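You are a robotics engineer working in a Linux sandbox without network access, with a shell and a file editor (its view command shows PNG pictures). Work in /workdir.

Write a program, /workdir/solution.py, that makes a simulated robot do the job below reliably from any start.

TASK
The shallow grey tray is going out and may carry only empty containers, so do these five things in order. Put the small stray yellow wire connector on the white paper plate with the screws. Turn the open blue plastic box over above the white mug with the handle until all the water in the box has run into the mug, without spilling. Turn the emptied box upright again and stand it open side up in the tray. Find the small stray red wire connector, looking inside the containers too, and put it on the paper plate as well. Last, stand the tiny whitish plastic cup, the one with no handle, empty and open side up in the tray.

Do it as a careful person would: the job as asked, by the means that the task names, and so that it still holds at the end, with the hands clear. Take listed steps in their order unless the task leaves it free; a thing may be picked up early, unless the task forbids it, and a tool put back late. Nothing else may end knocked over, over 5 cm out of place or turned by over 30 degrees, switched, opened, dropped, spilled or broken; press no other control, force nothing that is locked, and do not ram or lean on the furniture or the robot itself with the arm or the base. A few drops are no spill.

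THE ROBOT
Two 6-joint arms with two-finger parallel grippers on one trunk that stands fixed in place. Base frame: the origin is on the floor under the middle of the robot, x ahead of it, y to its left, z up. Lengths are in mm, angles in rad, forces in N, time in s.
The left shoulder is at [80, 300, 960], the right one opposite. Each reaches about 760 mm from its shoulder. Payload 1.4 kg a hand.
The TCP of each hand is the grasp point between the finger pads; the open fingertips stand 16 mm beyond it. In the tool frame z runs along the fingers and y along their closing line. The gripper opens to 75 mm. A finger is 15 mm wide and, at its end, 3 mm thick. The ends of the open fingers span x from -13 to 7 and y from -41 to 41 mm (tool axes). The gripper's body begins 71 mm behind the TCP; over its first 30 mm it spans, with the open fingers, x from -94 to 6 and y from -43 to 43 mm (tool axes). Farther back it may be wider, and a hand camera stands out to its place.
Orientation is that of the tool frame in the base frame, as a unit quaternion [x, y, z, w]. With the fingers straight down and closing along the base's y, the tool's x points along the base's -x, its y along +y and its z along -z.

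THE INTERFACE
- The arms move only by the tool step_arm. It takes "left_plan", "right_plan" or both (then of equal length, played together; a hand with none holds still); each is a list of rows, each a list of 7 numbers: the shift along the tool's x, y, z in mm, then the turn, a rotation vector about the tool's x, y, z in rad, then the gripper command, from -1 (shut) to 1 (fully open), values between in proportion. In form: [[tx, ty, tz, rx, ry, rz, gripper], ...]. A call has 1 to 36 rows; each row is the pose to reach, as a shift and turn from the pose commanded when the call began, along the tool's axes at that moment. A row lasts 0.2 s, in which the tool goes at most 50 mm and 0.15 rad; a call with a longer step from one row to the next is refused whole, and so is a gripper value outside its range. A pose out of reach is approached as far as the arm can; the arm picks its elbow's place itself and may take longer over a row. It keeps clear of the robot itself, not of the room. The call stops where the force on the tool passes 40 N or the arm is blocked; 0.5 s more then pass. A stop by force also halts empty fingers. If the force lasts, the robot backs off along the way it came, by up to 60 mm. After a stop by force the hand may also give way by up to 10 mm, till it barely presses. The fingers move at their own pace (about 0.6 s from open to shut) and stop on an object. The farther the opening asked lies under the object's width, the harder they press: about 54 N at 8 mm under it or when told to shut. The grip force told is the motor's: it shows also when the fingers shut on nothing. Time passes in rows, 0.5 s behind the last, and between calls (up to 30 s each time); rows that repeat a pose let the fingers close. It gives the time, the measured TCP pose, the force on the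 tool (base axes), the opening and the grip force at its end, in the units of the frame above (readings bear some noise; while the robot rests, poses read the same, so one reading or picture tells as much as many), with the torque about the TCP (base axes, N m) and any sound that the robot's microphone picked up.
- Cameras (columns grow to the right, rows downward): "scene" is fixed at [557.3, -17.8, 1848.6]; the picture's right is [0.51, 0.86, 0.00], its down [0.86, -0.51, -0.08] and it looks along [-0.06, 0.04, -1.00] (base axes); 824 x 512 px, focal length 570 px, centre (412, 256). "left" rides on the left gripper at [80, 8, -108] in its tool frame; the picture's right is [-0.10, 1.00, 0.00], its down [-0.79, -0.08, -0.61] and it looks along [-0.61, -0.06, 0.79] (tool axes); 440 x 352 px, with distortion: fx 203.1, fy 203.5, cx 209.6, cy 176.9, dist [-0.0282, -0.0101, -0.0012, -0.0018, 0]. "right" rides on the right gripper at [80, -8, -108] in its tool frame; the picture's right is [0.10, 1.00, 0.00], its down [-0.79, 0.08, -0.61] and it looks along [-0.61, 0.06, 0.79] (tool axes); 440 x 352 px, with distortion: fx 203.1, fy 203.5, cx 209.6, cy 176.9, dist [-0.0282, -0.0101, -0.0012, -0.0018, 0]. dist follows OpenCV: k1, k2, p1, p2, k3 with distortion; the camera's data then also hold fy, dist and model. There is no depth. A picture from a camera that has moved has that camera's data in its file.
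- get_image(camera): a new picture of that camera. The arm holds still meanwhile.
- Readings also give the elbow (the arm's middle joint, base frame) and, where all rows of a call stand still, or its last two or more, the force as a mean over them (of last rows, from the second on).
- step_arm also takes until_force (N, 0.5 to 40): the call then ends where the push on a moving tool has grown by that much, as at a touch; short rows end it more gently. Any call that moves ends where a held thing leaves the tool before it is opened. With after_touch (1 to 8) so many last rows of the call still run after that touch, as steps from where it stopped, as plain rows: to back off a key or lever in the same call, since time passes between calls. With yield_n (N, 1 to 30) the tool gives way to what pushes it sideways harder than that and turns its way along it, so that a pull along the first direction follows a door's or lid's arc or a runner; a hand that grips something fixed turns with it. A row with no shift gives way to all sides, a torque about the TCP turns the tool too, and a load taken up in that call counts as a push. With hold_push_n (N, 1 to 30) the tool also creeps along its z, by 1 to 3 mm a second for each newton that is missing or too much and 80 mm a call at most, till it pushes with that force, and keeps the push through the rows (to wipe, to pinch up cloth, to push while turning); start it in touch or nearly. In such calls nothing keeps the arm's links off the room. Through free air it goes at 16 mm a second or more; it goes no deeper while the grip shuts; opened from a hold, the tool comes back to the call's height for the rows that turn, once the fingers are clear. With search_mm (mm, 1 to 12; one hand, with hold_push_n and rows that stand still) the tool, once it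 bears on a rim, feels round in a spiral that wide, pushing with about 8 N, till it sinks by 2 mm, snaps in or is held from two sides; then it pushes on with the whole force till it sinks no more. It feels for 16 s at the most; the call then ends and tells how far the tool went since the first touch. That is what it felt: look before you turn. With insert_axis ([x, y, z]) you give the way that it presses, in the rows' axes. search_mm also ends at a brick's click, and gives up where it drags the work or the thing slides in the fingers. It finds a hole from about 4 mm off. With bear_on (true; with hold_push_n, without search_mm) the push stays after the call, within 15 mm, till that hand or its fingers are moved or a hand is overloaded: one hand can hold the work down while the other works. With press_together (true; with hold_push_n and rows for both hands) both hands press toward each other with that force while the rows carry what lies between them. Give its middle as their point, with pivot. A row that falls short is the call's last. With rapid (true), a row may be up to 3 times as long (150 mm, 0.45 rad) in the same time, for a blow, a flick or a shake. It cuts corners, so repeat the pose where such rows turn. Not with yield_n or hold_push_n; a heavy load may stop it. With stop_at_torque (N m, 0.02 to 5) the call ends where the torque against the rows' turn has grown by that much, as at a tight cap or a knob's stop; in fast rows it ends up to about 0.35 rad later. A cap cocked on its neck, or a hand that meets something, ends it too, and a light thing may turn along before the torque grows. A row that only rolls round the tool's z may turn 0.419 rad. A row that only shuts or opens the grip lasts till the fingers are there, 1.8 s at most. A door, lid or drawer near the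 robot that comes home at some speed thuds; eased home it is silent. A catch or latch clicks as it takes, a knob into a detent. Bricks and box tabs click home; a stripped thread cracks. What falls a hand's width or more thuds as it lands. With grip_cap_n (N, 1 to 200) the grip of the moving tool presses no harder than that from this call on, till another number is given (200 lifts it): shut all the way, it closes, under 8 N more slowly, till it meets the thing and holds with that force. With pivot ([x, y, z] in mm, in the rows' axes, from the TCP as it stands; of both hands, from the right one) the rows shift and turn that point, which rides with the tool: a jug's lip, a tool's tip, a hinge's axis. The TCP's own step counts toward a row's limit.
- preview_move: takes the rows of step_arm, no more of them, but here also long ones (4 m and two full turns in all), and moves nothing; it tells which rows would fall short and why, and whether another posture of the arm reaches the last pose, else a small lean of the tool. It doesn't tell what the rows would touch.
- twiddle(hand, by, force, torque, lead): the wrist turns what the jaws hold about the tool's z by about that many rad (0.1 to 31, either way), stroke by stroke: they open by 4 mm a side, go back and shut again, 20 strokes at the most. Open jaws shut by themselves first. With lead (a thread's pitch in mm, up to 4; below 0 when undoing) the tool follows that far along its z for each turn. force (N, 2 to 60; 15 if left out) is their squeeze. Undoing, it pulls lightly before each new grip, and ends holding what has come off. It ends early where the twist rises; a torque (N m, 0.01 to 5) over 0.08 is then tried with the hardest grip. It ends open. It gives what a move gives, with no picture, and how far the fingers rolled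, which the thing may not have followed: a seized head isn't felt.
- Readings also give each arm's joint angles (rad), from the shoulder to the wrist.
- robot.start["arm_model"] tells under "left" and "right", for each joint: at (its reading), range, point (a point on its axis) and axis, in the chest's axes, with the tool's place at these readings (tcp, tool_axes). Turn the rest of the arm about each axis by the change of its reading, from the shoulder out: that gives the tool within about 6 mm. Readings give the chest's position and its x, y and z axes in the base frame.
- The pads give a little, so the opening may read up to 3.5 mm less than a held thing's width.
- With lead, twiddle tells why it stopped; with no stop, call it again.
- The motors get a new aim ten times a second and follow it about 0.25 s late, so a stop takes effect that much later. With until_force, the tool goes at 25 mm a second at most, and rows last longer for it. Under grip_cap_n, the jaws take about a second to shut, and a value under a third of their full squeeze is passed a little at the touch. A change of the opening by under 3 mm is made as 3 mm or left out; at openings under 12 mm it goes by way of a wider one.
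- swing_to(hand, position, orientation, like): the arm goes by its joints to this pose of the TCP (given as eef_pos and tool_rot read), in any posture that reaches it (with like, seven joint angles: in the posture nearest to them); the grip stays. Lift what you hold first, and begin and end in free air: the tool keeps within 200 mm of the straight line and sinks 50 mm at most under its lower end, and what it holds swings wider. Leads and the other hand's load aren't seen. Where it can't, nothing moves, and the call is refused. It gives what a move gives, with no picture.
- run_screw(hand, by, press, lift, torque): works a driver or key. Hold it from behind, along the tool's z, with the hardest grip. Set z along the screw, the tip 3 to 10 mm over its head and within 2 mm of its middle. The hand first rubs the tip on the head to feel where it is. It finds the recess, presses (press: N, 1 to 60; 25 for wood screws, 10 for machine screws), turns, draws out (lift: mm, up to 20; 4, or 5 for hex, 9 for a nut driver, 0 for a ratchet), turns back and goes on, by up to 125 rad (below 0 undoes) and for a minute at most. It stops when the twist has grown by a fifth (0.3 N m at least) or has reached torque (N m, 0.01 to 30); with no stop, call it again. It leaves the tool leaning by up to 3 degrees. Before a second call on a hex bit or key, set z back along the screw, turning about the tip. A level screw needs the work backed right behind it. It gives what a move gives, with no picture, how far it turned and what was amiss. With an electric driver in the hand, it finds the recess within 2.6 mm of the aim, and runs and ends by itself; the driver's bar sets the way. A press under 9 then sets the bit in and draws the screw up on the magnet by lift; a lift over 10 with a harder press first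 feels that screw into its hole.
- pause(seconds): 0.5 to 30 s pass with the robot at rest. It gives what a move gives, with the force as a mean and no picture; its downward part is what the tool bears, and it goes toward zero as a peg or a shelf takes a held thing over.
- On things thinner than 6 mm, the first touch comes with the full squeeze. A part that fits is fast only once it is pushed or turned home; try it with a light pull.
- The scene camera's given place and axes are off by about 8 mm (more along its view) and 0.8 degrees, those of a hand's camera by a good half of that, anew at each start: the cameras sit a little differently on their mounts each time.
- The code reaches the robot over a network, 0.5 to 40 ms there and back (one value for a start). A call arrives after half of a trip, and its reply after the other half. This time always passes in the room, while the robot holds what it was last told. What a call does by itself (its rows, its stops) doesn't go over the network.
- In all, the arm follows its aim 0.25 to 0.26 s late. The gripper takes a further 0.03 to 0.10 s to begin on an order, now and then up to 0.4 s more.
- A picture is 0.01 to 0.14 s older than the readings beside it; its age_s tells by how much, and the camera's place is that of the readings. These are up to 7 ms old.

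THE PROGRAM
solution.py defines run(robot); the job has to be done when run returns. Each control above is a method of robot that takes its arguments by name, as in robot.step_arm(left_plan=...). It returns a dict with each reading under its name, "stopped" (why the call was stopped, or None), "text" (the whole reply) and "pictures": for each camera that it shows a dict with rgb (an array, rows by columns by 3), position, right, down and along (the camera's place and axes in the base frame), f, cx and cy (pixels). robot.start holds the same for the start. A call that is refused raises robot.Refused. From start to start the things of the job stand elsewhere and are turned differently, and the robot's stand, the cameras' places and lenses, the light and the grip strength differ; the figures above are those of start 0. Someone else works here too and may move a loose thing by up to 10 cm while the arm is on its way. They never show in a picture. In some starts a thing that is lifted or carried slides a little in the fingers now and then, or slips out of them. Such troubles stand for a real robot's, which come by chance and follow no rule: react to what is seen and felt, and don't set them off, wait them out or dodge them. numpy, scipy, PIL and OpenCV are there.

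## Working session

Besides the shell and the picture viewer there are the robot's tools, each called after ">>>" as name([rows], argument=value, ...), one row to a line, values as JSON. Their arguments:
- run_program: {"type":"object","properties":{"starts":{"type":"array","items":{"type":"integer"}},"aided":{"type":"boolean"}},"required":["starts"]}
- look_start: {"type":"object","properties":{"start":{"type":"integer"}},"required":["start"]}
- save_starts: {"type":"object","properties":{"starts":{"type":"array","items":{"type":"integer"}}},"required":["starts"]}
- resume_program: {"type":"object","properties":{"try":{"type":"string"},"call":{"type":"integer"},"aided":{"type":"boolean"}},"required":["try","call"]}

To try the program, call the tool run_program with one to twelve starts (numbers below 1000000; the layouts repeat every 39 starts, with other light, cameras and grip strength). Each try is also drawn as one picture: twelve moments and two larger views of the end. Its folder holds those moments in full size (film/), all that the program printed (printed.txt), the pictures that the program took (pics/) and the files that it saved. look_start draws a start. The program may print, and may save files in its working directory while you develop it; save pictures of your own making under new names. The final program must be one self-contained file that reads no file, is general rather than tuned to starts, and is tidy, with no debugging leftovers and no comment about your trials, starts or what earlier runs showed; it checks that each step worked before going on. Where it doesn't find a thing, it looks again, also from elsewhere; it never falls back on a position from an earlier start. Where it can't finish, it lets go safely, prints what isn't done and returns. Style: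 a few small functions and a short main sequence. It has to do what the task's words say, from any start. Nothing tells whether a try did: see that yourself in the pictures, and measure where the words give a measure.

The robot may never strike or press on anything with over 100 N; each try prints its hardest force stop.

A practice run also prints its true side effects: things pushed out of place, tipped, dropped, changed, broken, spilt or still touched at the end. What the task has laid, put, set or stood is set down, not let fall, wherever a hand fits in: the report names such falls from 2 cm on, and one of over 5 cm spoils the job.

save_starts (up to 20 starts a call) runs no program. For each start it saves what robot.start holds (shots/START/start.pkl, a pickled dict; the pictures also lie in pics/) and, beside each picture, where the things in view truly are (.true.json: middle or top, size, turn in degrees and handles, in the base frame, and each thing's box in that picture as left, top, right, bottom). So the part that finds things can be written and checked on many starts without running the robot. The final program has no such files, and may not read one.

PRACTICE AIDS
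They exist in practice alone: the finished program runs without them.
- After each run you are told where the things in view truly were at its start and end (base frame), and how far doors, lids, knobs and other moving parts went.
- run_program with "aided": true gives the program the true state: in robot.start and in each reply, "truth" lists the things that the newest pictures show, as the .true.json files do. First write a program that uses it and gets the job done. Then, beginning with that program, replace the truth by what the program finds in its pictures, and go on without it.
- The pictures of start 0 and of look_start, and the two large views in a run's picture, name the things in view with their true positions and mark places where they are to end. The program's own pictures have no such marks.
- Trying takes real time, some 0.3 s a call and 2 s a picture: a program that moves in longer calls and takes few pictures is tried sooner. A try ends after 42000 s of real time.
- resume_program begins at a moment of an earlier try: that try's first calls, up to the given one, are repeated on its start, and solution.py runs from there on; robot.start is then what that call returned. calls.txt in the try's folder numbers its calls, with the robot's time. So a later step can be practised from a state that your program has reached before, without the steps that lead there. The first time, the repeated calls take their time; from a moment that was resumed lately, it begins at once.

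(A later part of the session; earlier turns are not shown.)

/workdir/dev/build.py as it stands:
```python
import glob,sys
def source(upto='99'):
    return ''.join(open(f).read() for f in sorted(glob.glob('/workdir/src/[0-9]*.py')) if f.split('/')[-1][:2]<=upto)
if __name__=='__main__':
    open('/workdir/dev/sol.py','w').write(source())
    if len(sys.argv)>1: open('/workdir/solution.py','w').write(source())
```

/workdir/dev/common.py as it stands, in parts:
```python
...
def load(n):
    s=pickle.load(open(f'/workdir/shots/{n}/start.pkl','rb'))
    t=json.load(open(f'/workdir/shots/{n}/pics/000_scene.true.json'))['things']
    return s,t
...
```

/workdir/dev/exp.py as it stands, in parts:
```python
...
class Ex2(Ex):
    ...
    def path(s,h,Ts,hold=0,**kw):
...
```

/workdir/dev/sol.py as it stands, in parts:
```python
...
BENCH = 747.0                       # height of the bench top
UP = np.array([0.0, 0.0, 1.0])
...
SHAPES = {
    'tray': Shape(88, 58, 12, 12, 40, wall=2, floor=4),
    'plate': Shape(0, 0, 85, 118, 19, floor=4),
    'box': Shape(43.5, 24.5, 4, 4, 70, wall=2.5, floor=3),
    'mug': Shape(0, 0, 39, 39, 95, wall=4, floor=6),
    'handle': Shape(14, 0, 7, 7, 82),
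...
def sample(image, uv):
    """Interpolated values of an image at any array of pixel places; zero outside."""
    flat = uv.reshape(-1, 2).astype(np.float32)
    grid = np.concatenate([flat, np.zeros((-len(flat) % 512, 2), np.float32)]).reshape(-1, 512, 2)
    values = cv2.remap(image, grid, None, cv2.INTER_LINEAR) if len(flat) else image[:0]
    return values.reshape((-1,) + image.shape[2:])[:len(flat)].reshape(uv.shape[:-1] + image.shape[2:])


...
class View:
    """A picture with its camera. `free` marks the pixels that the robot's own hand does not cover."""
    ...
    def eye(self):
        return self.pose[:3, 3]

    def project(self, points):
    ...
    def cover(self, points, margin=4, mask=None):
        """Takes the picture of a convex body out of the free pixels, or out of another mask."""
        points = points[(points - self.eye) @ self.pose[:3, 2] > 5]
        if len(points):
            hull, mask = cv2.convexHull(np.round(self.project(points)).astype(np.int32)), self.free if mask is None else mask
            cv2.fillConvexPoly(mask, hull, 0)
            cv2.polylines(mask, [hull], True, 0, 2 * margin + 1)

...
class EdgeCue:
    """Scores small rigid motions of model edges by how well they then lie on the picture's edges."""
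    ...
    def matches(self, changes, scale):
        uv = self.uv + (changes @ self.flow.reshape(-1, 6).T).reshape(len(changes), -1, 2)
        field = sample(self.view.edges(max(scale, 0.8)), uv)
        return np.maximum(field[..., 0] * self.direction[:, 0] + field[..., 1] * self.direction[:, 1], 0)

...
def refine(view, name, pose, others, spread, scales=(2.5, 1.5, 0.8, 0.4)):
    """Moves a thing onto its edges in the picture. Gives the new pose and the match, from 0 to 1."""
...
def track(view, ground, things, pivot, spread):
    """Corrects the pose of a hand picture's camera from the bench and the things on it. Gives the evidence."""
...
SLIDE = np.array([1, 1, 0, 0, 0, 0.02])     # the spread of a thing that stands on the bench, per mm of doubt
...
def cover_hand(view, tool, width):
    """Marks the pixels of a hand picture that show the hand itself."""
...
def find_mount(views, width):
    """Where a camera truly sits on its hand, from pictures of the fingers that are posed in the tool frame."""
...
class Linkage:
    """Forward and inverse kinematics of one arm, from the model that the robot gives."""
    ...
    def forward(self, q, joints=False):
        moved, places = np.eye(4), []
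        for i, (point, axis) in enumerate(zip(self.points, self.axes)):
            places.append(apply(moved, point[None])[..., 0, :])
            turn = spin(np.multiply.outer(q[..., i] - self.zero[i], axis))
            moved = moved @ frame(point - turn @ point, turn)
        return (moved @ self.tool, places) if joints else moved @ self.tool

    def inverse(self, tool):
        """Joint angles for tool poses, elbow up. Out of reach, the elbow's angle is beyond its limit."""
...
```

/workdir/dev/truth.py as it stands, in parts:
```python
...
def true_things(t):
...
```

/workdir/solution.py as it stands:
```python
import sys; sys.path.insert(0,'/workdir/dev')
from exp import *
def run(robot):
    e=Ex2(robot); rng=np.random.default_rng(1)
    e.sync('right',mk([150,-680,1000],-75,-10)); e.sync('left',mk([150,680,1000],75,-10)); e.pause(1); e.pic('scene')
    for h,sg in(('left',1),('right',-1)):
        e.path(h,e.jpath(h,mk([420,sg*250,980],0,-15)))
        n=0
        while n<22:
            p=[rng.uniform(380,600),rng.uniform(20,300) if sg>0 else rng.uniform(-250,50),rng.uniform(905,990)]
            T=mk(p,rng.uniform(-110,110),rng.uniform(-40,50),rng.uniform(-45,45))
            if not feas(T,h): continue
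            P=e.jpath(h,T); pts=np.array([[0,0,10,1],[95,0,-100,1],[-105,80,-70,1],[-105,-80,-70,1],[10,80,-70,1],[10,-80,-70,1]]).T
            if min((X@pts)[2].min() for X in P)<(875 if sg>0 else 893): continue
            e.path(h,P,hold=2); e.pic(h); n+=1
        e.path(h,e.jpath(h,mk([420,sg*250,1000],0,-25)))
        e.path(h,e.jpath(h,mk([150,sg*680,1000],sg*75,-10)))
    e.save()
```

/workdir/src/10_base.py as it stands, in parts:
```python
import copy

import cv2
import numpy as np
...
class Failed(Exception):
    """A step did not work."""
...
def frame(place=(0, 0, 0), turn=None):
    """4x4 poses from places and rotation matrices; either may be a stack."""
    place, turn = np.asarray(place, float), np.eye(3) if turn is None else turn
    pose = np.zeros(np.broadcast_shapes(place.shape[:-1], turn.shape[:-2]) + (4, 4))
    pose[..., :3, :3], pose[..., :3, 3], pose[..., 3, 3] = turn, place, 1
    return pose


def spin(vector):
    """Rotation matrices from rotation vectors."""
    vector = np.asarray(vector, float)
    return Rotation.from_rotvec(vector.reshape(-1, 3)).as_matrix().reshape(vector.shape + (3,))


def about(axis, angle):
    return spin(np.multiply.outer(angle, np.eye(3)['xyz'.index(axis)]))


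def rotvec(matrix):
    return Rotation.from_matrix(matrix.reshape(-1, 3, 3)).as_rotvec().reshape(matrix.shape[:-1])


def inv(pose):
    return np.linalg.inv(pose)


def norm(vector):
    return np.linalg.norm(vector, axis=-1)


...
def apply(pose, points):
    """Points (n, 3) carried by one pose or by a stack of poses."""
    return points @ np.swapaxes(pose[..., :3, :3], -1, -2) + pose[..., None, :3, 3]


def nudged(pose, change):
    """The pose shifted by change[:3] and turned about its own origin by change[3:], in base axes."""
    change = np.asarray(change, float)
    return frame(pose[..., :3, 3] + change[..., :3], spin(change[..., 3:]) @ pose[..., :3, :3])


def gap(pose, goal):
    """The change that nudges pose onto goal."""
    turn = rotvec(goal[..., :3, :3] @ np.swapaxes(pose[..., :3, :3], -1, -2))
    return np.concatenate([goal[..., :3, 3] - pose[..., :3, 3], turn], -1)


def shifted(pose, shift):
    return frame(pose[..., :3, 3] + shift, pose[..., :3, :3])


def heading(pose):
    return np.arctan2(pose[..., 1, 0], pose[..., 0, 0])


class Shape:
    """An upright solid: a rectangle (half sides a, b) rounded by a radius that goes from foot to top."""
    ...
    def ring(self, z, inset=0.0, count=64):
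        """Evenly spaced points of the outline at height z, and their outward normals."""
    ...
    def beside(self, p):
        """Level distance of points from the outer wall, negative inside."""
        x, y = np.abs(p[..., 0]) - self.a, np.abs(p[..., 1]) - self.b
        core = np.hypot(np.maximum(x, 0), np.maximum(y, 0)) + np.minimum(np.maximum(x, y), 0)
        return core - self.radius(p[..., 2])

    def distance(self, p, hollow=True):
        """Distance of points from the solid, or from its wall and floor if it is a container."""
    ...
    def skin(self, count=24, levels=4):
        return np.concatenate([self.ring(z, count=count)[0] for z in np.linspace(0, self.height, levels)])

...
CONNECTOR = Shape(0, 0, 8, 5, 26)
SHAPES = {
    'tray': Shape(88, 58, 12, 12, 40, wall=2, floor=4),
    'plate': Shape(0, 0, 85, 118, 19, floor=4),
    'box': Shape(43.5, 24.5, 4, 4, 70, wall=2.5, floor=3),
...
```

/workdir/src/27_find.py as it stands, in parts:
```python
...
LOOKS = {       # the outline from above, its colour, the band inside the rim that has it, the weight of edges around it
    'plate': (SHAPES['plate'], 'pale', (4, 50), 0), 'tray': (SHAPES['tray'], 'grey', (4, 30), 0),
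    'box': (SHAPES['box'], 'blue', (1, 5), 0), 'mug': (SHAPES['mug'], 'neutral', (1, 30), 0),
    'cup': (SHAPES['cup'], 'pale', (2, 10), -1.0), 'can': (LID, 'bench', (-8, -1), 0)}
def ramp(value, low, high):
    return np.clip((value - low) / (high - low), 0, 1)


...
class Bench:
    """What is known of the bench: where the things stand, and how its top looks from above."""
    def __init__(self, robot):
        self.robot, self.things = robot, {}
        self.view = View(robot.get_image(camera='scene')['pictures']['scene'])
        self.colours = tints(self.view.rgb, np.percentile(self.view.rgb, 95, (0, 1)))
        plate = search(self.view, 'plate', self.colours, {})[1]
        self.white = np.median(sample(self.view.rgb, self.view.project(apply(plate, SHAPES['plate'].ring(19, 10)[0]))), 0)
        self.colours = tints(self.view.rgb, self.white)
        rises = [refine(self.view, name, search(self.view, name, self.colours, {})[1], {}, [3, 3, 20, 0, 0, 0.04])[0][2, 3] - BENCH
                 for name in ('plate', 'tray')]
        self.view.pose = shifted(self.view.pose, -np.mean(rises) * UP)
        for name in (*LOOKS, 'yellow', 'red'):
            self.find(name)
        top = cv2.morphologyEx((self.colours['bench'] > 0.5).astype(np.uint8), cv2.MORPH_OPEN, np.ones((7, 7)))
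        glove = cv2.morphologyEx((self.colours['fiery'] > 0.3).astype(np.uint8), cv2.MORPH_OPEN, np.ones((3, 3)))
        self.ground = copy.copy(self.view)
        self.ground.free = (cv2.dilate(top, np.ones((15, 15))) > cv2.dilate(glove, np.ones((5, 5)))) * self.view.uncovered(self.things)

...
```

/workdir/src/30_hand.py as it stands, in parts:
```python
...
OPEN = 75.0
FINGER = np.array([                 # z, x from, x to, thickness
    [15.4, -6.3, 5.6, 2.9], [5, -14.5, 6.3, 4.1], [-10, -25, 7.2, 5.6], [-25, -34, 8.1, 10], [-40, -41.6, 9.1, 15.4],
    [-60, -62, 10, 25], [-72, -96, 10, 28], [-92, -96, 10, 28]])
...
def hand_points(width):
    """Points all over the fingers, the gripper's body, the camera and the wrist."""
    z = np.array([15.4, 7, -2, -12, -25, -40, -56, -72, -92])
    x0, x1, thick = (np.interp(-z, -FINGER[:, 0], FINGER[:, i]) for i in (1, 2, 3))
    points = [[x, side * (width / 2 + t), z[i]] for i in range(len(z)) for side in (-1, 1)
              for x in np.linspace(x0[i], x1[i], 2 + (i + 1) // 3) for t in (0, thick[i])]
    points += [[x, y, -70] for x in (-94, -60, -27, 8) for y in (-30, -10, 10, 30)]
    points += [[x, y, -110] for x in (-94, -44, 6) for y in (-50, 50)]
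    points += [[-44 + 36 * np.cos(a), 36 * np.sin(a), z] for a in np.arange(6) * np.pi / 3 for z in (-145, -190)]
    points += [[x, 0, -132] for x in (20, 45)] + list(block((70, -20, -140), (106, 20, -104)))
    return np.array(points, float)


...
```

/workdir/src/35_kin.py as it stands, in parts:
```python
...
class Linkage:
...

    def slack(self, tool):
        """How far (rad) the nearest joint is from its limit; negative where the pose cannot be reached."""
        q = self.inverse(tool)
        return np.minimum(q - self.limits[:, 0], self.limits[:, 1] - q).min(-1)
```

```bash
cd /workdir/dev; cat > t.py <<'E'
from truth import *; from common import *
import pickle,time,sol
np.set_printoptions(precision=1,suppress=True,linewidth=200)
S=pickle.load(open('scene_poses.pkl','rb')); O=[]; S2=[]
for n in range(39):
    s,t=load(n); th=true_things(t); v=View(s['pictures']['scene']); v.pose=S[n]; names=['plate','tray','mug','cup']
    P={k:refine(v,k,th[k],th,3*SLIDE)[0] for k in names}
    A=np.array([P[k][0,3]+1j*P[k][1,3] for k in names]); B=np.array([th[k][0,3]+1j*th[k][1,3] for k in names]); c=np.polyfit(B,A,1)
    dz=-(abs(c[0])-1)*(v.eye[2]-BENCH); v.pose=shifted(v.pose,dz*UP); S2.append(v.pose)
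    O.append([dz]+[refine(v,k,th[k],th,[3,3,20,0,0,.04])[0][2,3]-BENCH for k in('plate','tray') for _ in(0,1)])
O=np.array(O); print(O.mean(0),O.std(0),np.std(O[:,1]-O[:,2]),np.std(O[:,3]-O[:,4]),np.std(O[:,1]-O[:,3]))
# radial edge profiles
for name,hs in(('plate',(19,)),('tray',(40,)),('cup',(31,)),('mug',(95,)),('box',(70,))):
  for h in hs:
    ins=np.arange(-4,8,.5); prof=np.zeros(len(ins))
    for n in range(39):
        s,t=load(n); th=true_things(t); v=View(s['pictures']['scene']); v.pose=S2[n]; p=refine(v,name,th[name],th,3*SLIDE)[0]
        for i,d in enumerate(ins):
            P,N=SHAPES[name].ring(h,d); prof[i]+=EdgeCue(v,apply(p,P),np.cross(UP,N)@p[:3,:3].T,p[:3,3]).matches(np.zeros((1,6)),.8).mean()/39
    print(name,(prof*100).round().astype(int))
print(ins)
E
time python3 t.py
```

```text
[ -2.4  -3.2  -3.2 -11.8 -11.6] [1.5 3.3 3.2 8.3 7.9] 0.5038276763733962 1.3676277990160361 8.189619003926238
plate [17 19 24 31 40 49 56 61 64 64 62 58 53 45 36 27 19 12  7  4  3  2  2  2]
tray [19 22 25 28 31 35 41 49 57 63 68 69 68 64 58 52 48 46 44 42 40 37 34 30]
cup [12 13 16 21 28 36 44 50 54 55 53 48 42 34 26 20 15 13 13 13 13 14 14 15]
mug [20 26 33 40 46 50 53 54 54 53 53 55 58 63 66 67 66 61 55 46 38 31 25 21]
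box [19 22 26 31 36 42 48 53 57 60 60 60 58 57 55 53 50 46 42 37 32 27 23 19]
[-4.  -3.5 -3.  -2.5 -2.  -1.5 -1.  -0.5  0.   0.5  1.   1.5  2.   2.5  3.   3.5  4.   4.5  5.   5.5  6.   6.5  7.   7.5]
real	0m58.467s
user	1m32.505s
sys	0m5.417s
```

```bash
cd /workdir; python3 - <<'E'
s=open('src/27_find.py').read()
a=s.index("        rises = ["); b=s.index("        for name in (*LOOKS")
s=s[:a]+'''        rise = refine(self.view, 'plate', plate, {}, [3, 3, 20, 0, 0, 0])[0][2, 3] - BENCH
        self.view.pose = shifted(self.view.pose, -rise * UP)        # the plate's known size gives the camera's height
'''+s[b:]
open('src/27_find.py','w').write(s)
s=open('src/10_base.py').read()
s=s.replace("Shape(0, 0, 85, 118, 19, floor=4)","Shape(0, 0, 85, 117.7, 19, floor=4)").replace("Shape(88, 58, 12, 12, 40, wall=2, floor=4)","Shape(88, 58, 11.6, 11.6, 40, wall=2, floor=4)")
a=s.index("def spin("); b=s.index("def about(")
s=s[:a]+'''def spin(vector):
    """Rotation matrices from rotation vectors."""
    vector = np.asarray(vector, float)
    return Rotation.from_rotvec(vector.reshape(-1, 3)).as_matrix().reshape(vector.shape + (3,))


'''+s[b:]
s=s.replace('''def heading(pose):''','''def between(start, goal, share):
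    """Poses on the straight way from start to goal."""
    return nudged(start, np.multiply.outer(share, gap(start, goal)))


def heading(pose):''')
open('src/10_base.py','w').write(s)
E
cat > src/38_drift.py <<'E'


class Drift:
    """Learns from the hand's pictures where the hand truly is at given joint readings.

    The model has an offset and a gain for each joint, a fixed change of pose, and a rest that is smooth in the joints.
    """
    MIDDLE = np.array([0, 0.4, 1.5, 0.8, 1.57, 0])
    PRIOR = np.r_[[0.03] * 6, [0.015] * 6, 9, 9, 4, [0.02] * 3]
    REST = np.array([1.5, 1.5, 1.5, 0.005, 0.005, 0.005])

    def __init__(self, link):
        self.link, self.terms = link, np.zeros(18)
        self.q, self.seen, self.weights = np.zeros((0, 6)), np.zeros((0, 4, 4)), np.zeros((0, 6))

    def likeness(self, q):
        return np.exp(-0.5 * np.sum((q[..., None, :] - self.q) ** 2, -1) / 0.35 ** 2)

    def trend(self, q, terms):
        return nudged(self.link.forward(q + terms[:6] + terms[6:12] * (q - self.MIDDLE)), terms[12:])

    def pose(self, q):
        return nudged(self.trend(q, self.terms), self.likeness(q) @ self.weights)

    def joints(self, pose, exact=True):
        """The joint readings at which the hand truly has these poses."""
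        def undo(rest):
            q = self.link.inverse(nudged(pose, -self.terms[12:] - rest))
            return (q - self.terms[:6] + self.terms[6:12] * self.MIDDLE) / (1 + self.terms[6:12])
        q = undo(0)
        return undo(self.likeness(q) @ self.weights) if exact else q

    def learn(self, q, pose):
        self.q, self.seen = np.r_[self.q, [q]], np.r_[self.seen, [pose]]
        covariance = self.likeness(self.q) + 0.2 * np.eye(len(self.q))
        whiten = inv(np.linalg.cholesky(covariance))

        def misfit(scaled):
            return np.r_[(whiten @ gap(self.trend(self.q, scaled * self.PRIOR), self.seen) / self.REST).ravel(), scaled]

        self.terms = least_squares(misfit, self.terms / self.PRIOR, max_nfev=6).x * self.PRIOR
        self.weights = np.linalg.solve(covariance, gap(self.trend(self.q, self.terms), self.seen))
E
cd dev; python3 build.py; cat > t.py <<'E'
from truth import *; from common import *; import kin,time
np.set_printoptions(precision=1,suppress=True,linewidth=200)
for run in('007_start0','007_start3'):
  L=pickle.load(open(f'../runs/{run}/log.pkl','rb')); b=None
  class R:
    def get_image(s,camera): return [r for k,a,r in L if k=='pic' and a=='scene'][0]
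  b=Bench(R())
  for h in('left','right'):
    link=Linkage(L[0][2],h); D=Drift(link); P=[]
    for k,a,r in L:
        if k!='pic': last=r
        elif a==h: P.append((kin.pose(last,h),r['pictures'][h]))
    vs=[View(p) for _,p in P[:3]]
    for v,(M,_) in zip(vs,P): v.pose=inv(M)@v.pose
    mount=find_mount(vs,75); out=[]
    for i,(M,p) in enumerate(P):
        q=link.inverse(M); T=D.pose(q); v=View(p); v.pose=T@mount; cover_hand(v,T,75)
        ev=track(v,b.ground,b.things,T[:3,3],[12,12,8,.06,.06,.06] if i<2 else [5,5,5,.02,.02,.02]); S=v.pose@inv(mount); t0=time.time(); D.learn(q,S); e=gap(T,S); e2=gap(D.pose(q),S)
        out.append('%d:%.1f/%.1f>%.1f'%(ev,norm(e[:3]),np.degrees(norm(e[3:])),norm(e2[:3])))
    print(run,h,' '.join(out),time.time()-t0, gap(M,link.forward(q)), np.abs(D.joints(D.pose(q))-q).max()*1000); print(np.degrees(D.terms[:6]),D.terms[6:12]*100,D.terms[12:15],np.degrees(D.terms[15:]))
E
time python3 t.py
```

```text
007_start0 left 191:8.6/1.9>0.0 186:0.7/0.5>0.0 74:1.5/0.4>0.1 272:0.6/0.5>0.0 298:1.3/0.2>0.1 189:2.6/0.2>0.2 221:3.1/0.6>0.4 206:1.2/0.5>0.1 198:1.0/0.3>0.2 117:0.9/0.4>0.1 163:0.2/0.3>0.0 195:1.1/0.3>0.2 152:1.5/0.5>0.2 189:1.9/0.3>0.3 222:1.7/0.4>0.2 217:1.1/0.2>0.2 103:0.8/0.3>0.1 143:2.4/0.4>0.4 137:1.3/0.6>0.2 247:1.1/0.3>0.2 210:1.0/0.6>0.2 122:5.5/0.6>0.9 0.02831411361694336 [-0.1  0.   0.   0.   0.  -0. ] 0.1373795986052695
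[ 0.1 -0.8  0.3 -1.2 -0.3  0.7] [-0.6  0.3 -0.5 -1.1 -0.9  0.2] [ 2.5  6.5 -2.4] [ 0.3 -0.2 -0.1]
007_start0 right 290:9.0/4.1>0.0 146:1.4/1.1>0.2 175:5.7/0.8>0.5 137:2.7/1.2>0.2 236:4.0/0.4>0.4 146:1.6/0.4>0.2 178:2.3/0.5>0.3 267:3.7/0.5>0.5 152:4.8/0.5>0.6 280:3.3/0.5>0.6 132:3.3/0.3>0.4 149:3.2/0.7>0.4 183:0.8/0.2>0.1 220:1.9/0.5>0.3 254:3.2/0.2>0.4 172:0.8/0.3>0.2 271:3.0/0.8>0.4 268:1.1/0.3>0.2 138:1.7/0.2>0.3 315:2.8/0.7>0.5 234:1.7/0.8>0.3 241:2.4/0.7>0.4 0.03513050079345703 [-0. -0.  0. -0.  0. -0.] 0.1850276314347976
[ 0.1  0.1 -0.3 -2.5  0.2  0.4] [-0.4  0.1 -0.3 -0.6 -1.7 -0.1] [-6.4  5.7  2.8] [-0.3 -1.3  0.3]
007_start3 left 196:22.7/3.9>0.1 134:5.8/0.8>0.4 145:5.5/0.6>0.2 251:5.4/0.5>0.3 271:2.2/0.4>0.2 171:4.9/0.5>0.4 215:2.9/0.9>0.2 163:3.8/0.7>0.4 215:0.9/0.1>0.1 143:3.3/0.4>0.4 150:1.8/0.6>0.3 152:4.2/0.4>0.6 129:3.0/0.8>0.4 160:1.5/0.3>0.2 176:4.0/0.6>0.6 234:1.5/0.3>0.2 82:3.0/0.4>0.4 168:2.3/0.2>0.4 117:2.8/0.4>0.4 238:3.8/1.0>0.5 231:0.4/0.6>0.1 170:2.0/0.6>0.3 0.030262470245361328 [ 0. -0. -0.  0.  0.  0.] 0.4656778753342472
[-0.4 -0.1  0.1 -2.3  2.   1.6] [ 0.1  0.8  0.2 -0.6 -0.7  0.1] [-27.9  -1.8   5.8] [ 0.1 -0.5 -0.1]
007_start3 right 265:12.9/4.8>0.1 144:7.6/1.5>0.2 206:4.1/0.5>0.3 191:5.9/0.9>0.3 207:1.0/1.0>0.0 176:2.7/0.7>0.3 237:1.4/0.5>0.2 261:5.0/0.9>0.6 175:4.2/0.4>0.5 252:2.0/0.4>0.3 178:2.3/0.3>0.4 194:1.7/1.0>0.2 163:1.5/1.0>0.2 326:1.6/0.3>0.3 237:4.7/1.4>0.7 187:1.3/0.1>0.2 229:0.7/0.6>0.1 299:3.1/0.5>0.6 178:2.9/0.6>0.4 288:2.2/0.3>0.4 185:2.5/0.2>0.4 227:0.8/0.3>0.1 0.027669191360473633 [-0.  0.  0.  0.  0.  0.] 0.2831495701081099
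[-0.1  0.2  0.5  4.9 -2.  -2. ] [-0.5  0.5  0.  -0.5 -1.3  0. ] [ 9.9 -0.5  0.5] [-0.4 -0.8  0.2]
real	0m41.079s
user	1m7.841s
sys	0m0.507s
```

```bash
cd /workdir; python3 - <<'E'
s=open('src/30_hand.py').read()
a=s.index("    z = np.array([15.4, 7"); b=s.index("    points += [[x, y, -70]")
s=s[:a]+'''    z = np.array([15.4, 10, 4, -2, -8, -14, -21, -30, -40, -50, -61, -72, -92])
    x0, x1, thick = (np.interp(-z, -FINGER[:, 0], FINGER[:, i]) for i in (1, 2, 3))
    points = [[x, side * (width / 2 + t), z[i]] for i in range(len(z)) for side in (-1, 1)
              for x in np.linspace(x0[i], x1[i], 2 + i // 4) for t in (0, thick[i])]
'''+s[b:]
open('src/30_hand.py','w').write(s)
E
cat > src/40_arm.py <<'E'


# ---------------------------------------------------------------- moving and looking

LAG = np.radians([0.17, 0.5, 0.42, 0.42, 0.3, 0.38])        # how far friction keeps each joint behind its aim
PARKED = np.array([-1.05, 0.25, 1.3, 1.15, 1.57, 0])
SHELF = 185                                                 # the robot's own shelf reaches this far ahead


def clearance(points, things, floor=BENCH):
    """The least distance of clouds of points (..., n, 3) from the things, the bench and the robot's shelf."""
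    least = np.minimum(points[..., 2] - floor, np.maximum(points[..., 0] - SHELF, np.abs(points[..., 2] - 895) - 30))
    for name, pose in things.items():
        least = np.minimum(least, SHAPES[name].distance((points - pose[:3, 3]) @ pose[:3, :3]))
    return least.min(-1)


def tilt(pose):
    return np.arccos(np.clip(pose[..., 2, 2], -1, 1))


class Arm:
    """One arm. Poses are true poses of its tool; `load` names what it holds and `held` is that thing's pose in the tool."""

    def __init__(self, robot, side):
        self.robot, self.side = robot, side
        self.link = Linkage(robot.start, side)
        self.drift = Drift(self.link)
        self.lead, self.opening, self.load, self.held, self.mount = np.zeros(6), OPEN, None, None, None
        self.note(robot.start)

    def note(self, reply):
        self.read = frame(reply[self.side + '_eef_pos'], Rotation.from_quat(reply[self.side + '_tool_rot']).as_matrix())
        self.q, self.width = self.link.inverse(self.read), reply[self.side + '_grip_width']

    @property
    def pose(self):
        return self.drift.pose(self.q)

    def slack(self, poses):
        """How far (rad) the nearest joint is from its limit; negative where a pose cannot be reached."""
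        q = self.drift.joints(poses, exact=False)
        return np.minimum(q - self.link.limits[:, 0], self.link.limits[:, 1] - q).min(-1)

    def cloud(self):
        """Points of the hand and its load, in the tool frame."""
        points = hand_points(self.width)
        return np.r_[points, apply(self.held, SHAPES[self.load].skin(32, 5))] if self.load else points

    def play(self, joints, **options):
        """Runs through joint readings, one to a row, leading each joint by its friction."""
        for first in range(0, len(joints), 36):
            origin, last, rows = inv(self.link.forward(self.q + self.lead)), self.q, []
            for q in joints[first:first + 36]:
                self.lead, last = np.clip(self.lead + 6 * (q - last), -LAG, LAG), q
                step = origin @ self.link.forward(q + self.lead)
                rows.append([*step[:3, 3], *rotvec(step[:3, :3]), 2 * self.opening / OPEN - 1])
            reply = self.robot.step_arm(**{self.side + '_plan': np.array(rows).tolist()}, **options)
            self.note(reply)
            if reply['stopped']:
                raise Failed(f"the {self.side} arm was stopped: {reply['stopped']}")

    def sweep(self, joints, pace=1.0):
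        """Follows a line of joint readings, easing in and out."""
        joints = np.clip(np.r_[[self.q], joints], *self.link.limits.T)
        poses = self.link.forward(joints)
        steps = gap(poses[:-1], poses[1:])
        run = np.r_[0, np.cumsum(np.maximum(norm(steps[:, :3]) / 36, norm(steps[:, 3:]) / 0.11) / pace + 1e-6)]
        count = int(run[-1]) + 4
        speed = np.minimum(np.minimum(np.arange(count) + 0.5, count - 0.5 - np.arange(count)), 3)
        at = np.r_[np.cumsum(speed) / speed.sum(), 1] * run[-1]
        self.play(np.array([np.interp(at, run, column) for column in joints.T]).T)

    def slide(self, goal, pace=0.4, within=1.2):
        """Goes straight to a pose and corrects what friction leaves."""
        self.sweep(self.drift.joints(between(self.pose, goal, np.linspace(0.1, 1, 10))), pace)
        for _ in range(3):
            if norm(gap(self.pose, goal)[:3]) > within:
                self.play(np.clip(self.drift.joints(np.array([goal] * 2)), *self.link.limits.T))

    def route(self, goal, things, most_tilt=np.pi):
        """Joint readings on a clear way to goal, over which the load leans no more than most_tilt."""
        share = np.linspace(0, 1, 31)
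        ways = [self.drift.pose(self.q + share[:, None] * (self.drift.joints(goal) - self.q)), between(self.pose, goal, share)]
        cloud, best = self.cloud(), (0, None)
        ends = clearance(apply(np.array([self.pose, goal]), cloud), things)
        wanted = np.minimum(np.minimum(ends[0] - 2 + 150 * share, ends[1] - 2 + 150 * (1 - share)), 30)
        for rise in (0, 30, 60, 100, 150):
            for way in ways:
                way = shifted(way, np.outer(np.minimum(2 * np.sin(np.pi * share), 1), rise * UP))
                joints = np.clip(self.drift.joints(way), *self.link.limits.T)
                way = self.drift.pose(joints)
                if np.abs(np.diff(joints, axis=0)).max() > 0.3 or (self.load and tilt(way @ self.held).max() > most_tilt):
                    continue
                room = clearance(apply(way, cloud), things)
                if np.all(room >= wanted):
                    return joints
                best = max(best, (room[2:-2].min() - 6, joints), key=lambda entry: entry[0])
        if best[1] is None:
            raise Failed(f'no clear way for the {self.side} hand')
        return best[1]

    def go(self, goal, things, pace=1.0, most_tilt=np.pi):
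        self.sweep(self.route(goal, things, most_tilt), pace)

    def park(self, things):
        if np.abs(self.q - PARKED).max() > 0.1:
            self.go(self.drift.pose(PARKED), things)

    def grip(self, opening, force=200):
        self.opening = opening
        self.play(np.array([self.q] * 3), grip_cap_n=force)

    def picture(self):
        """A picture from this hand's camera, posed where the camera is believed to be."""
        view = View(self.robot.get_image(camera=self.side)['pictures'][self.side])
        view.pose = self.pose @ (inv(self.read) @ view.pose if self.mount is None else self.mount)
        return view

    def locate(self, view, q, bench):
        """Learns where the hand truly was when it took a picture at these joint readings."""
        tool = self.drift.pose(q)
        cover_hand(view, tool, self.width)
        if self.load:
            view.cover(apply(tool @ self.held, SHAPES[self.load].skin()), 6)
        known = self.drift.likeness(q).max(initial=0) > 0.3
        spread = [4] * 3 + [0.015] * 3 if known else [7] * 3 + [0.031] * 3 if len(self.drift.q) else [14] * 3 + [0.06] * 3
        view.pose = tool @ self.mount
        evidence = track(view, bench.ground, bench.things, tool[:3, 3], spread)
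        if evidence > 30:
            self.drift.learn(q, view.pose @ inv(self.mount))
        view.pose = self.drift.pose(q) @ self.mount
        return evidence

    def look(self, bench):
        view = self.picture()
        self.locate(view, self.q, bench)
        return view


def prepare(robot):
    """Moves the arms out of the scene camera's way, surveys the bench and calibrates both hands."""
    arms, firsts = [Arm(robot, side) for side in ('left', 'right')], []
    for arm in arms:
        q, views = arm.q, []
        for share in (0, 0.5, 1):
            if share:
                arm.sweep(q + np.array([[share - 0.25], [share]]) * (PARKED - q))
            views.append(arm.picture())
            views[-1].pose = inv(arm.pose) @ views[-1].pose
        arm.mount = find_mount(views, arm.width)
        firsts.append((views[0], q))
    bench = Bench(robot)
    for arm, first in zip(arms, firsts):
        arm.locate(*first, bench)
    return bench, *arms
E
cat > src/50_plan.py <<'E'


# ---------------------------------------------------------------- choosing grips, places and the pour

DOWN = np.diag([-1.0, 1.0, -1.0])
Grip = namedtuple('Grip', 'height pad turns leans shifts lean opening widths force lift')
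ALL_ROUND = range(0, 360, 15)
PINCH = Grip(18, (-2, 0, 7), ALL_ROUND, range(-36, 1, 6), (0,), -20, 26, (7, 25), 15, 70)
GRIPS = {
    'yellow': PINCH, 'red': PINCH,
    'cup': Grip(31, (-6, 0, -1), ALL_ROUND, range(-36, 1, 6), (0,), -20, OPEN, (44, 60), 5, 70),
    'box': Grip(45, (-4, 0, 0), (0, 180), range(-50, 51, 10), (-15, 0, 15), -10, OPEN, (50, 62), 200, 115),
}


def combinations(*lists):
    return [column.ravel() for column in np.meshgrid(*lists, indexing='ij')]


def without(things, *names):
    return {name: pose for name, pose in things.items() if name not in names}


def strain(slack):
    """The cost of working near a joint's limit."""
    return np.where(slack < 0.03, np.inf, 3 * ramp(slack, 0.2, 0.03) ** 2)


def crowding(room, least, enough):
    """The cost of working near other things."""
    return np.where(room < least, np.inf, 3 * ramp(room, enough, least) ** 2)


def reach_cost(arm, tools, opening, lift, things):
    """The cost of coming straight down to these tool poses and going up again."""
    cost = strain(np.min([arm.slack(shifted(tools, rise * UP)) for rise in (0, lift / 2, lift)], 0))
    fit = np.isfinite(cost)
    for rise in (0, 25, 60):
        points = apply(shifted(tools[fit], rise * UP), hand_points(opening))
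        tips = apply(inv(shifted(tools[fit], rise * UP)), points)[..., 2] > -22
        for part, least, enough in ((tips, 1, 6), (~tips, 5, 20)):
            cost[fit] += crowding(clearance(np.where(part[..., None], points, 2000), things), least, enough) / (2 if rise else 1)
    return cost


def holds(arm, name, things):
    """Tool poses, in the thing's own frame, by which this arm can take it, with their costs; the best come first."""
    grip = GRIPS[name]
    turn, lean, shift = combinations(grip.turns, grip.leans, grip.shifts)
    turned = about('z', np.radians(turn)) @ DOWN @ about('y', np.radians(lean))
    tools = frame(np.c_[shift, 0 * shift, np.full(len(shift), grip.height)], turned) @ frame(-np.array(grip.pad))
    cost = ((lean - grip.lean) / 35) ** 2 + (shift / 25) ** 2
    cost += reach_cost(arm, things[name] @ tools, grip.opening, grip.lift, things)
    return [(cost[i], tools[i]) for i in np.argsort(cost) if np.isfinite(cost[i])]


def spots(name, bench):
    """Where a thing may stand on the plate or in the tray, with the cost of each place."""
    things = without(bench.things, name)
    base = things['plate' if SHAPES[name] is CONNECTOR else 'tray']
    x, y, turn = combinations(np.arange(-70, 71, 10), np.arange(-70, 71, 10), np.radians(ALL_ROUND))
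    poses = base @ frame(np.c_[x, y, np.full(len(x), 4)], about('z', turn))
    if SHAPES[name] is CONNECTOR:
        screws = apply(base, bench.screws)
        cost = crowding(norm(poses[:, None, :2, 3] - screws[:, :2]).min(1, initial=99), 10, 24) + crowding(78 - np.hypot(x, y), 8, 16)
        for other in ('yellow', 'red'):
            cost += crowding(norm(poses[:, :2, 3] - things[other][:2, 3]), 25, 45) if other in things else 0
    else:
        ring = apply(poses, SHAPES[name].ring(SHAPES[name].height, count=32)[0])
        cost = crowding(-SHAPES['tray'].beside(apply(inv(base), ring)).max(1), 8, 18)
        ring[..., 2] = BENCH + 50
        cost += crowding(clearance(ring, without(things, 'tray')), 8, 25)
        if name == 'box':
            end = apply(base, np.array([[55 * -np.sign(base[1, 0]), 0, 50]]))       # the end that stays free for the cup
            cost += crowding(SHAPES['box'].beside(apply(inv(poses), end))[:, 0], 25, 85)
    return poses[np.isfinite(cost)], cost[np.isfinite(cost)]


def best_spot(arm, name, hold, places, things):
    """The cheapest of the places for a thing in this hold, and its cost."""
    poses, cost = places
    order = np.argsort(cost + strain(arm.slack(poses @ hold)) + strain(arm.slack(shifted(poses @ hold, 60 * UP))))[:80]
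    cost = cost[order] + reach_cost(arm, poses[order] @ hold, GRIPS[name].opening, 60, without(things, name))
    return (cost.min(), poses[order[cost.argmin()]]) if len(order) else (np.inf, None)


def tipped(mug, way, heading_, angle):
    """Poses of the box, tilted by angle toward a heading, with its lowest corner over the mug.

    way is the direction of the tilt in the box's own frame.
    """
    toward = np.stack([np.cos(heading_), np.sin(heading_), 0 * heading_], -1)
    corner = np.stack([46 * np.sign(np.cos(way)), 27 * np.sign(np.sin(way)), 70 + 0 * way], -1)
    turn = about('z', heading_) @ about('y', angle) @ about('z', -way)
    height = np.interp(np.degrees(angle), (0, 30, 40, 50, 60, 80, 100), (84, 72, 52, 38, 30, 19, 15))
    lip = mug[:3, 3] - 10 * toward + np.multiply.outer(SHAPES['mug'].height + height, UP)
    return frame(lip - np.einsum('...ij,...j', turn, corner), turn)


def best_pour(arm, hold, things):
    """The cheapest way to empty the box in this hold: its cost and (way, first heading, last heading, last tilt)."""
    ways = np.radians([quarter + side * off for quarter in (0, 180) for side in (-1, 1) for off in (25, 40, 55, 70)])
    way, last, angle = combinations(ways, np.radians(np.arange(0, 360, 10)), np.radians([105, 115, 125]))
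    cost = ((np.abs(np.sin(way)) - 0.6) / 0.3) ** 2 + ((np.radians(125) - angle) / 0.2) ** 2
    ends = tipped(things['mug'], way, last, angle) @ hold
    fit = np.argsort(cost + strain(arm.slack(ends)))[:60]
    pick, swing = combinations(fit, np.radians([0, -20, 20, -45, 45]))
    pours = np.c_[way[pick], last[pick] + swing, last[pick], angle[pick]]
    tools = pour_path(things['mug'], pours, np.linspace(0, 1, 11)) @ hold
    cost = cost[pick] + swing ** 2 + strain(arm.slack(tools).min(0))
    fit = np.argsort(cost)[:20]
    room = clearance(apply(tools[:, fit], hand_points(57)), without(things, 'box')).min(0)
    cost = cost[fit] + crowding(room, 10, 30)
    return cost.min(), pours[fit[cost.argmin()]]


def pour_path(mug, pour, share):
    way, first, last, angle = pour.T
    return tipped(mug, way + 0 * np.multiply.outer(share, way), first + np.multiply.outer(share, last - first), np.multiply.outer(share, angle))


def best_hold(arm, name, bench):
    """The hold that best serves the whole of a thing's trip."""
    places, best = spots(name, bench), (np.inf, None)
    for cost, hold in holds(arm, name, bench.things):
        if cost < best[0] and name == 'box':
            cost += best_pour(arm, hold, bench.things)[0]
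        if cost < best[0]:
            best = min(best, (cost + best_spot(arm, name, hold, places, bench.things)[0], hold), key=lambda entry: entry[0])
    return best
E
python3 - <<'E'
s=open('/workdir/src/10_base.py').read()
s=s.replace("import copy\n","import copy\nfrom collections import namedtuple\n")
open('/workdir/src/10_base.py','w').write(s)
s=open('/workdir/src/27_find.py').read()
s+='''        if name == 'plate':
            floor = np.c_[np.mgrid[-74:75:3, -74:75:3].reshape(2, -1).T, np.full(2500, 8)]
            floor = floor[norm(floor[:, :2]) < 74]
            self.screws = floor[sample(self.view.rgb, self.view.project(apply(pose, floor)))[:, 1] < 0.7 * self.white[1]]
'''
open('/workdir/src/27_find.py','w').write(s)
s=open('/workdir/src/35_kin.py').read()
s=s[:s.index("\n    def slack")]
open('/workdir/src/35_kin.py','w').write(s)
E
cd dev; python3 build.py; cat > plan_t.py <<'E'
from truth import *; from common import *
import pickle,time,sol,os,sys
np.set_printoptions(precision=1,suppress=True,linewidth=200)
class R:
    def __init__(s,st): s.start=st
    def get_image(s,camera): return s.start
def desc(h):
    return 'turn %4.0f lean %3.0f'%(np.degrees(np.arctan2(-h[0,1],h[1,1])),np.degrees(np.arcsin(h[2,0]*-1)))
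def get(n):
    s,t=load(n); th=true_things(t); f=f'/tmp/bench{n}.pkl'
    if not os.path.exists(f):
        b=Bench(R(s)); pickle.dump(apply(inv(th['plate'])@b.things['plate']@frame(inv(b.things['plate'])[:3,:3]@(th['plate'][:3,3]-b.things['plate'][:3,3])),b.screws),open(f,'wb'))
    b=Bench.__new__(Bench); b.things=th; b.screws=pickle.load(open(f,'rb')); return b,Arm(R(s),'left'),Arm(R(s),'right')
if __name__=='__main__':
  for n in map(int,sys.argv[1:]) if len(sys.argv)>1 else range(39):
    b,L,Rr=get(n); t0=time.time(); line=f'{n:2d}'
    for name,arm in(('yellow',Rr),('box',L),('red',Rr),('cup',Rr)):
        c,h=best_hold(arm,name,b)
        if h is None: line+=f' | {name} NONE({len(holds(arm,name,b.things))})'; b.things.pop(name); continue
        c2,p=best_spot(arm,name,h,spots(name,b),b.things); line+=f' | {name[0]} {c:.1f}({c2:.1f}) {desc(h)[10:]}'
        if name=='box': c3,po=best_pour(arm,h,b.things); line+=f' pour {c3:.1f} {np.degrees(po).round().astype(int)}'
        b.things[name]=p
    print(line,'%.0fs'%(time.time()-t0))
E
time python3 plan_t.py
```

```text
 0 | y 0.2(0.0) lean  36 | b 4.0(0.1) lean  50 pour 0.4 [-40 250 250 125] | r 1.8(1.3) lean  24 | c 0.5(0.0) lean  -0 3s
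 1 | y 0.2(0.1) lean  30 | box NONE(0) | r 2.0(0.8) lean  30 | c 0.5(0.0) lean  -0 2s
 2 | y 1.4(1.2) lean  36 | box NONE(0) | r 3.7(1.3) lean  36 | c 0.1(0.0) lean  30 1s
 3 | y 0.1(0.0) lean  30 | b 4.0(0.1) lean  40 pour 1.1 [140 250 250 115] | r 1.1(1.0) lean  18 | c 3.0(0.0) lean   6 3s
 4 | y 0.0(0.0) lean  24 | b 3.7(0.1) lean  40 pour 1.2 [ 25  70  70 115] | r 1.0(0.9) lean  18 | cup NONE(0) 2s
 5 | y 1.0(0.8) lean  36 | b 4.1(0.1) lean  50 pour 0.8 [220  70  70 115] | r 2.4(1.2) lean  30 | c 2.0(1.4) lean  36 2s
 6 | y 0.8(0.6) lean  36 | b 3.8(0.1) lean  40 pour 1.0 [ 40  60  80 115] | r 2.7(1.5) lean  30 | c 2.0(1.4) lean  36 2s
 7 | y 0.1(0.0) lean  30 | b 3.9(0.1) lean  40 pour 1.5 [ 40  70  70 115] | r 1.2(1.1) lean  18 | c 3.0(0.0) lean   6 3s
 8 | y 0.3(0.1) lean  36 | b 4.7(0.1) lean  50 pour 1.1 [220  50  70 115] | r 1.8(1.3) lean  24 | c 0.5(0.0) lean  -0 3s
 9 | y 0.8(0.6) lean  36 | b 3.8(0.1) lean  40 pour 1.0 [ 40  80  80 115] | r 2.4(1.2) lean  30 | c 2.0(1.4) lean  36 2s
10 | y 0.1(0.0) lean  30 | b 3.7(0.1) lean  40 pour 0.9 [140 250 250 115] | r 1.3(1.2) lean  18 | c 3.0(0.0) lean   6 3s
11 | y 1.4(1.1) lean  36 | b 4.9(0.1) lean  50 pour 1.5 [-55 260 260 115] | r 3.6(1.2) lean  36 | c 1.6(1.5) lean  30 2s
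12 | y 0.1(0.0) lean  30 | b 3.9(0.1) lean  40 pour 1.4 [-40 250 250 115] | r 1.3(0.8) lean  24 | c 3.0(0.0) lean   6 2s
13 | y 0.0(0.0) lean  24 | b 4.9(0.1) lean  40 pour 1.2 [220  50  70 115] | r 0.9(0.8) lean  18 | cup NONE(0) 2s
14 | y 0.1(0.0) lean  30 | b 7.2(0.1) lean  40 pour 4.4 [-55 270 250 105] | r 1.2(0.7) lean  24 | c 3.0(0.0) lean   6 3s
15 | y 0.1(0.1) lean  30 | b 4.4(0.1) lean  50 pour 1.1 [220  50  70 115] | r 1.7(1.2) lean  24 | c 0.5(0.0) lean  -0 2s
16 | y 0.0(0.0) lean  24 | b 4.2(0.1) lean  40 pour 1.7 [220  70  70 115] | r 0.8(0.7) lean  18 | cup NONE(0) 2s
17 | y 0.2(0.1) lean  30 | b 4.5(0.1) lean  50 pour 0.9 [220  50  70 115] | r 1.8(0.7) lean  30 | c 0.5(0.0) lean  -0 2s
18 | y 0.1(0.0) lean  30 | b 4.0(0.1) lean  40 pour 1.2 [220  70  70 115] | r 1.2(0.7) lean  24 | c 3.0(0.0) lean   6 2s
19 | y 0.0(0.0) lean  24 | b 3.9(0.1) lean  40 pour 1.0 [ 40  50  70 115] | r 1.1(0.6) lean  24 | c 3.2(0.2) lean  36 2s
20 | y 0.8(0.6) lean  36 | b 3.8(0.1) lean  40 pour 1.0 [220  80  80 115] | r 2.1(0.9) lean  30 | c 2.0(1.4) lean  36 2s
21 | y 0.0(0.0) lean  24 | b 3.8(0.1) lean  40 pour 1.4 [155 260 240 115] | r 0.2(0.1) lean  18 | cup NONE(0) 2s
22 | y 0.1(0.0) lean  30 | b 4.1(0.1) lean  50 pour 0.8 [140 250 250 115] | r 1.4(0.9) lean  24 | c 3.0(0.0) lean   6 3s
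23 | y 0.1(0.0) lean  30 | b 3.8(0.1) lean  50 pour 0.5 [205  60  80 125] | r 1.4(0.9) lean  24 | c 3.0(0.0) lean   6 3s
24 | y 0.7(0.5) lean  36 | b 4.0(0.1) lean  50 pour 0.4 [220  70  70 125] | r 2.6(1.4) lean  30 | c 2.0(1.4) lean  36 2s
25 | y 0.0(0.0) lean  18 | b 4.4(0.1) lean -30 pour 0.9 [140 240 220 115] | r 0.5(0.0) lean  24 | cup NONE(0) 2s
26 | y 0.1(0.0) lean  30 | b 4.3(0.1) lean -30 pour 0.9 [140 250 230 115] | r 1.0(0.9) lean  18 | c 3.0(0.0) lean   6 3s
27 | y 1.4(1.2) lean  36 | box NONE(0) | r 3.7(1.3) lean  36 | c 0.1(0.0) lean  30 1s
28 | y 0.0(0.0) lean  18 | b 3.9(0.1) lean  40 pour 1.4 [220  70  70 115] | r 0.5(0.0) lean  24 | cup NONE(0) 1s
29 | y 0.1(0.0) lean  30 | b 4.1(0.1) lean  50 pour 0.8 [220  70  70 125] | r 1.7(1.2) lean  24 | c 3.0(0.0) lean   6 3s
30 | y 0.0(0.0) lean  24 | b 4.7(0.1) lean  50 pour 0.8 [ 40  60  60 115] | r 1.3(0.8) lean  24 | c 3.2(0.2) lean  36 2s
31 | y 0.1(0.0) lean  30 | b 3.9(0.1) lean  50 pour 0.6 [220  70  70 125] | r 1.4(0.9) lean  24 | c 3.0(0.0) lean   6 2s
32 | y 0.1(0.0) lean  30 | b 3.7(0.1) lean  50 pour 0.4 [220  70  70 125] | r 1.3(0.8) lean  24 | c 3.0(0.0) lean   6 2s
33 | y 1.5(1.3) lean  36 | b 4.9(0.1) lean  50 pour 1.6 [-55 260 260 115] | r 4.1(1.8) lean  36 | c 1.6(1.5) lean  30 2s
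34 | y 0.0(0.0) lean  24 | b 4.4(0.1) lean -30 pour 1.0 [ 40  70  90 115] | r 0.8(0.7) lean  18 | cup NONE(0) 2s
35 | y 0.2(0.1) lean  30 | b 4.7(0.1) lean  40 pour 1.9 [-40 250 250 115] | r 2.0(1.5) lean  24 | c 0.5(0.0) lean  -0 2s
36 | y 0.1(0.0) lean  30 | b 3.7(0.1) lean  50 pour 0.4 [220  70  70 125] | r 1.4(0.9) lean  24 | c 3.0(0.0) lean   6 2s
37 | y 0.1(0.0) lean  30 | box NONE(0) | r 1.1(0.6) lean  24 | c 3.0(0.0) lean  36 1s
38 | y 0.7(0.5) lean  36 | b 3.7(0.1) lean  50 pour 0.4 [-40 260 260 125] | r 2.3(1.2) lean  30 | c 2.0(1.4) lean  36 2s
real	2m54.032s
user	3m17.967s
sys	0m1.405s
```

```bash
cd /workdir/dev; cat > t.py <<'E'
from plan_t import *
for n in(4,3):
    b,L,A=get(n); th=b.things; th.pop('red'); print(n,th['cup'][:3,3],th['can'][:3,3]); g=GRIPS['cup']
    for lean in(12,0,-12,-24,-36):
        line=f'{lean:4d}'
        for turn in range(-120,121,20):
            T=frame(th['cup'][:3,3]+31*UP,about('z',np.radians(turn))@DOWN@about('y',np.radians(lean)))@frame(-np.array(g.pad))
            P=apply(T,hand_points(70)); sl=min(A.slack(T),A.slack(shifted(T,70*UP))); PP=np.r_[P,P+25*UP,P+60*UP]
            line+=' | %4.0f %3.0f %3.0f'%(np.degrees(sl),SHAPES['can'].distance(P-th['can'][:3,3]).min(),clearance(PP,{},0))
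        print(line)
print(np.degrees(A.link.limits).T)
E
python3 t.py
```

```text
4 [ 264. -196.  747.] [ 357. -199.  747.]
  12 |  -17  13 -24 |    8  -1  -2 |   28  -3  17 |   35 -14  18 |   39 -29  -1 |   36 -21 -11 |   34 -23  -9 |   33 -18 -11 |   33 -32  -1 |   34 -11  18 |   37  -1  17 |   39   0  -2 |   33  17 -24
   0 |  -23   1 -21 |   -1  -4   1 |   20  -5  14 |   32 -16   6 |   35 -18 -19 |   37 -22 -19 |   39 -22 -19 |   40 -22 -19 |   40 -22 -19 |   39 -11   6 |   37  -3  14 |   34  -5   1 |   31   4 -21
 -12 |  -29 -10 -12 |   -9   0   4 |   11  -2  11 |   31 -14  -8 |   30  -5 -26 |   29  -5 -26 |   28  -5 -26 |   28  -5 -26 |   28  -9 -26 |   28 -11  -8 |   29  -3  11 |   30  -3   4 |   26  -8 -12
 -24 |  -35 -14  -2 |  -18  -4   8 |    2  -4   8 |   22  -6 -18 |   26   8 -26 |   22   8 -26 |   18  11 -26 |   16   8 -26 |   17   7 -26 |   19  -7 -18 |   23  -3   8 |   28  -4   8 |   16 -16  -2
 -36 |  -41 -11   9 |  -26  -1  12 |   -9  -1   5 |   12   8 -20 |   25  22 -20 |   16  30 -20 |    8  34 -20 |    5  28 -20 |    5  20 -20 |   10   5 -20 |   18  -1   5 |   28  -4  12 |    5 -16   9
3 [ 299. -161.  747.] [ 393. -164.  747.]
  12 |  -23  14   6 |    1  -0  33 |   23  -2  52 |   43 -13  53 |   38 -29  34 |   33 -22  24 |   30 -23  26 |   28 -19  24 |   28 -31  34 |   30 -10  53 |   33   0  52 |   38   1  33 |   43  17   6
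   0 |  -28   2  14 |   -6  -3  36 |   16  -4  49 |   36 -15  41 |   43 -18  15 |   42 -22   2 |   42 -22   2 |   42 -22   2 |   42 -21  15 |   42 -11  41 |   42  -2  49 |   43  -4  36 |   36   5  14
 -12 |  -32  -9  23 |  -12   0  39 |    8  -1  46 |   28 -13  27 |   42  -5  -5 |   41  -5 -23 |   40  -5 -24 |   39  -5 -23 |   39  -8  -5 |   40 -10  27 |   41  -2  46 |   41  -2  39 |   29  -7  23
 -24 |  -37 -13  33 |  -20  -3  43 |   -0  -4  43 |   20  -5  17 |   38   8 -19 |   33   9 -22 |   29  12 -22 |   27   8 -22 |   27   8 -19 |   29  -6  17 |   33  -2  43 |   38  -3  43 |   21 -15  33
 -36 |  -42 -11  44 |  -27  -0  47 |  -10  -0  40 |   11   9  11 |   35  22 -20 |   27  31 -20 |   20  35 -20 |   16  29 -20 |   16  20 -20 |   19   6  11 |   27  -1  40 |   36  -3  47 |   12 -15  44
[[-148.   -88.    35.5  -88.     2.  -118. ]
 [ 173.   118.   175.    88.   178.   118. ]]
```

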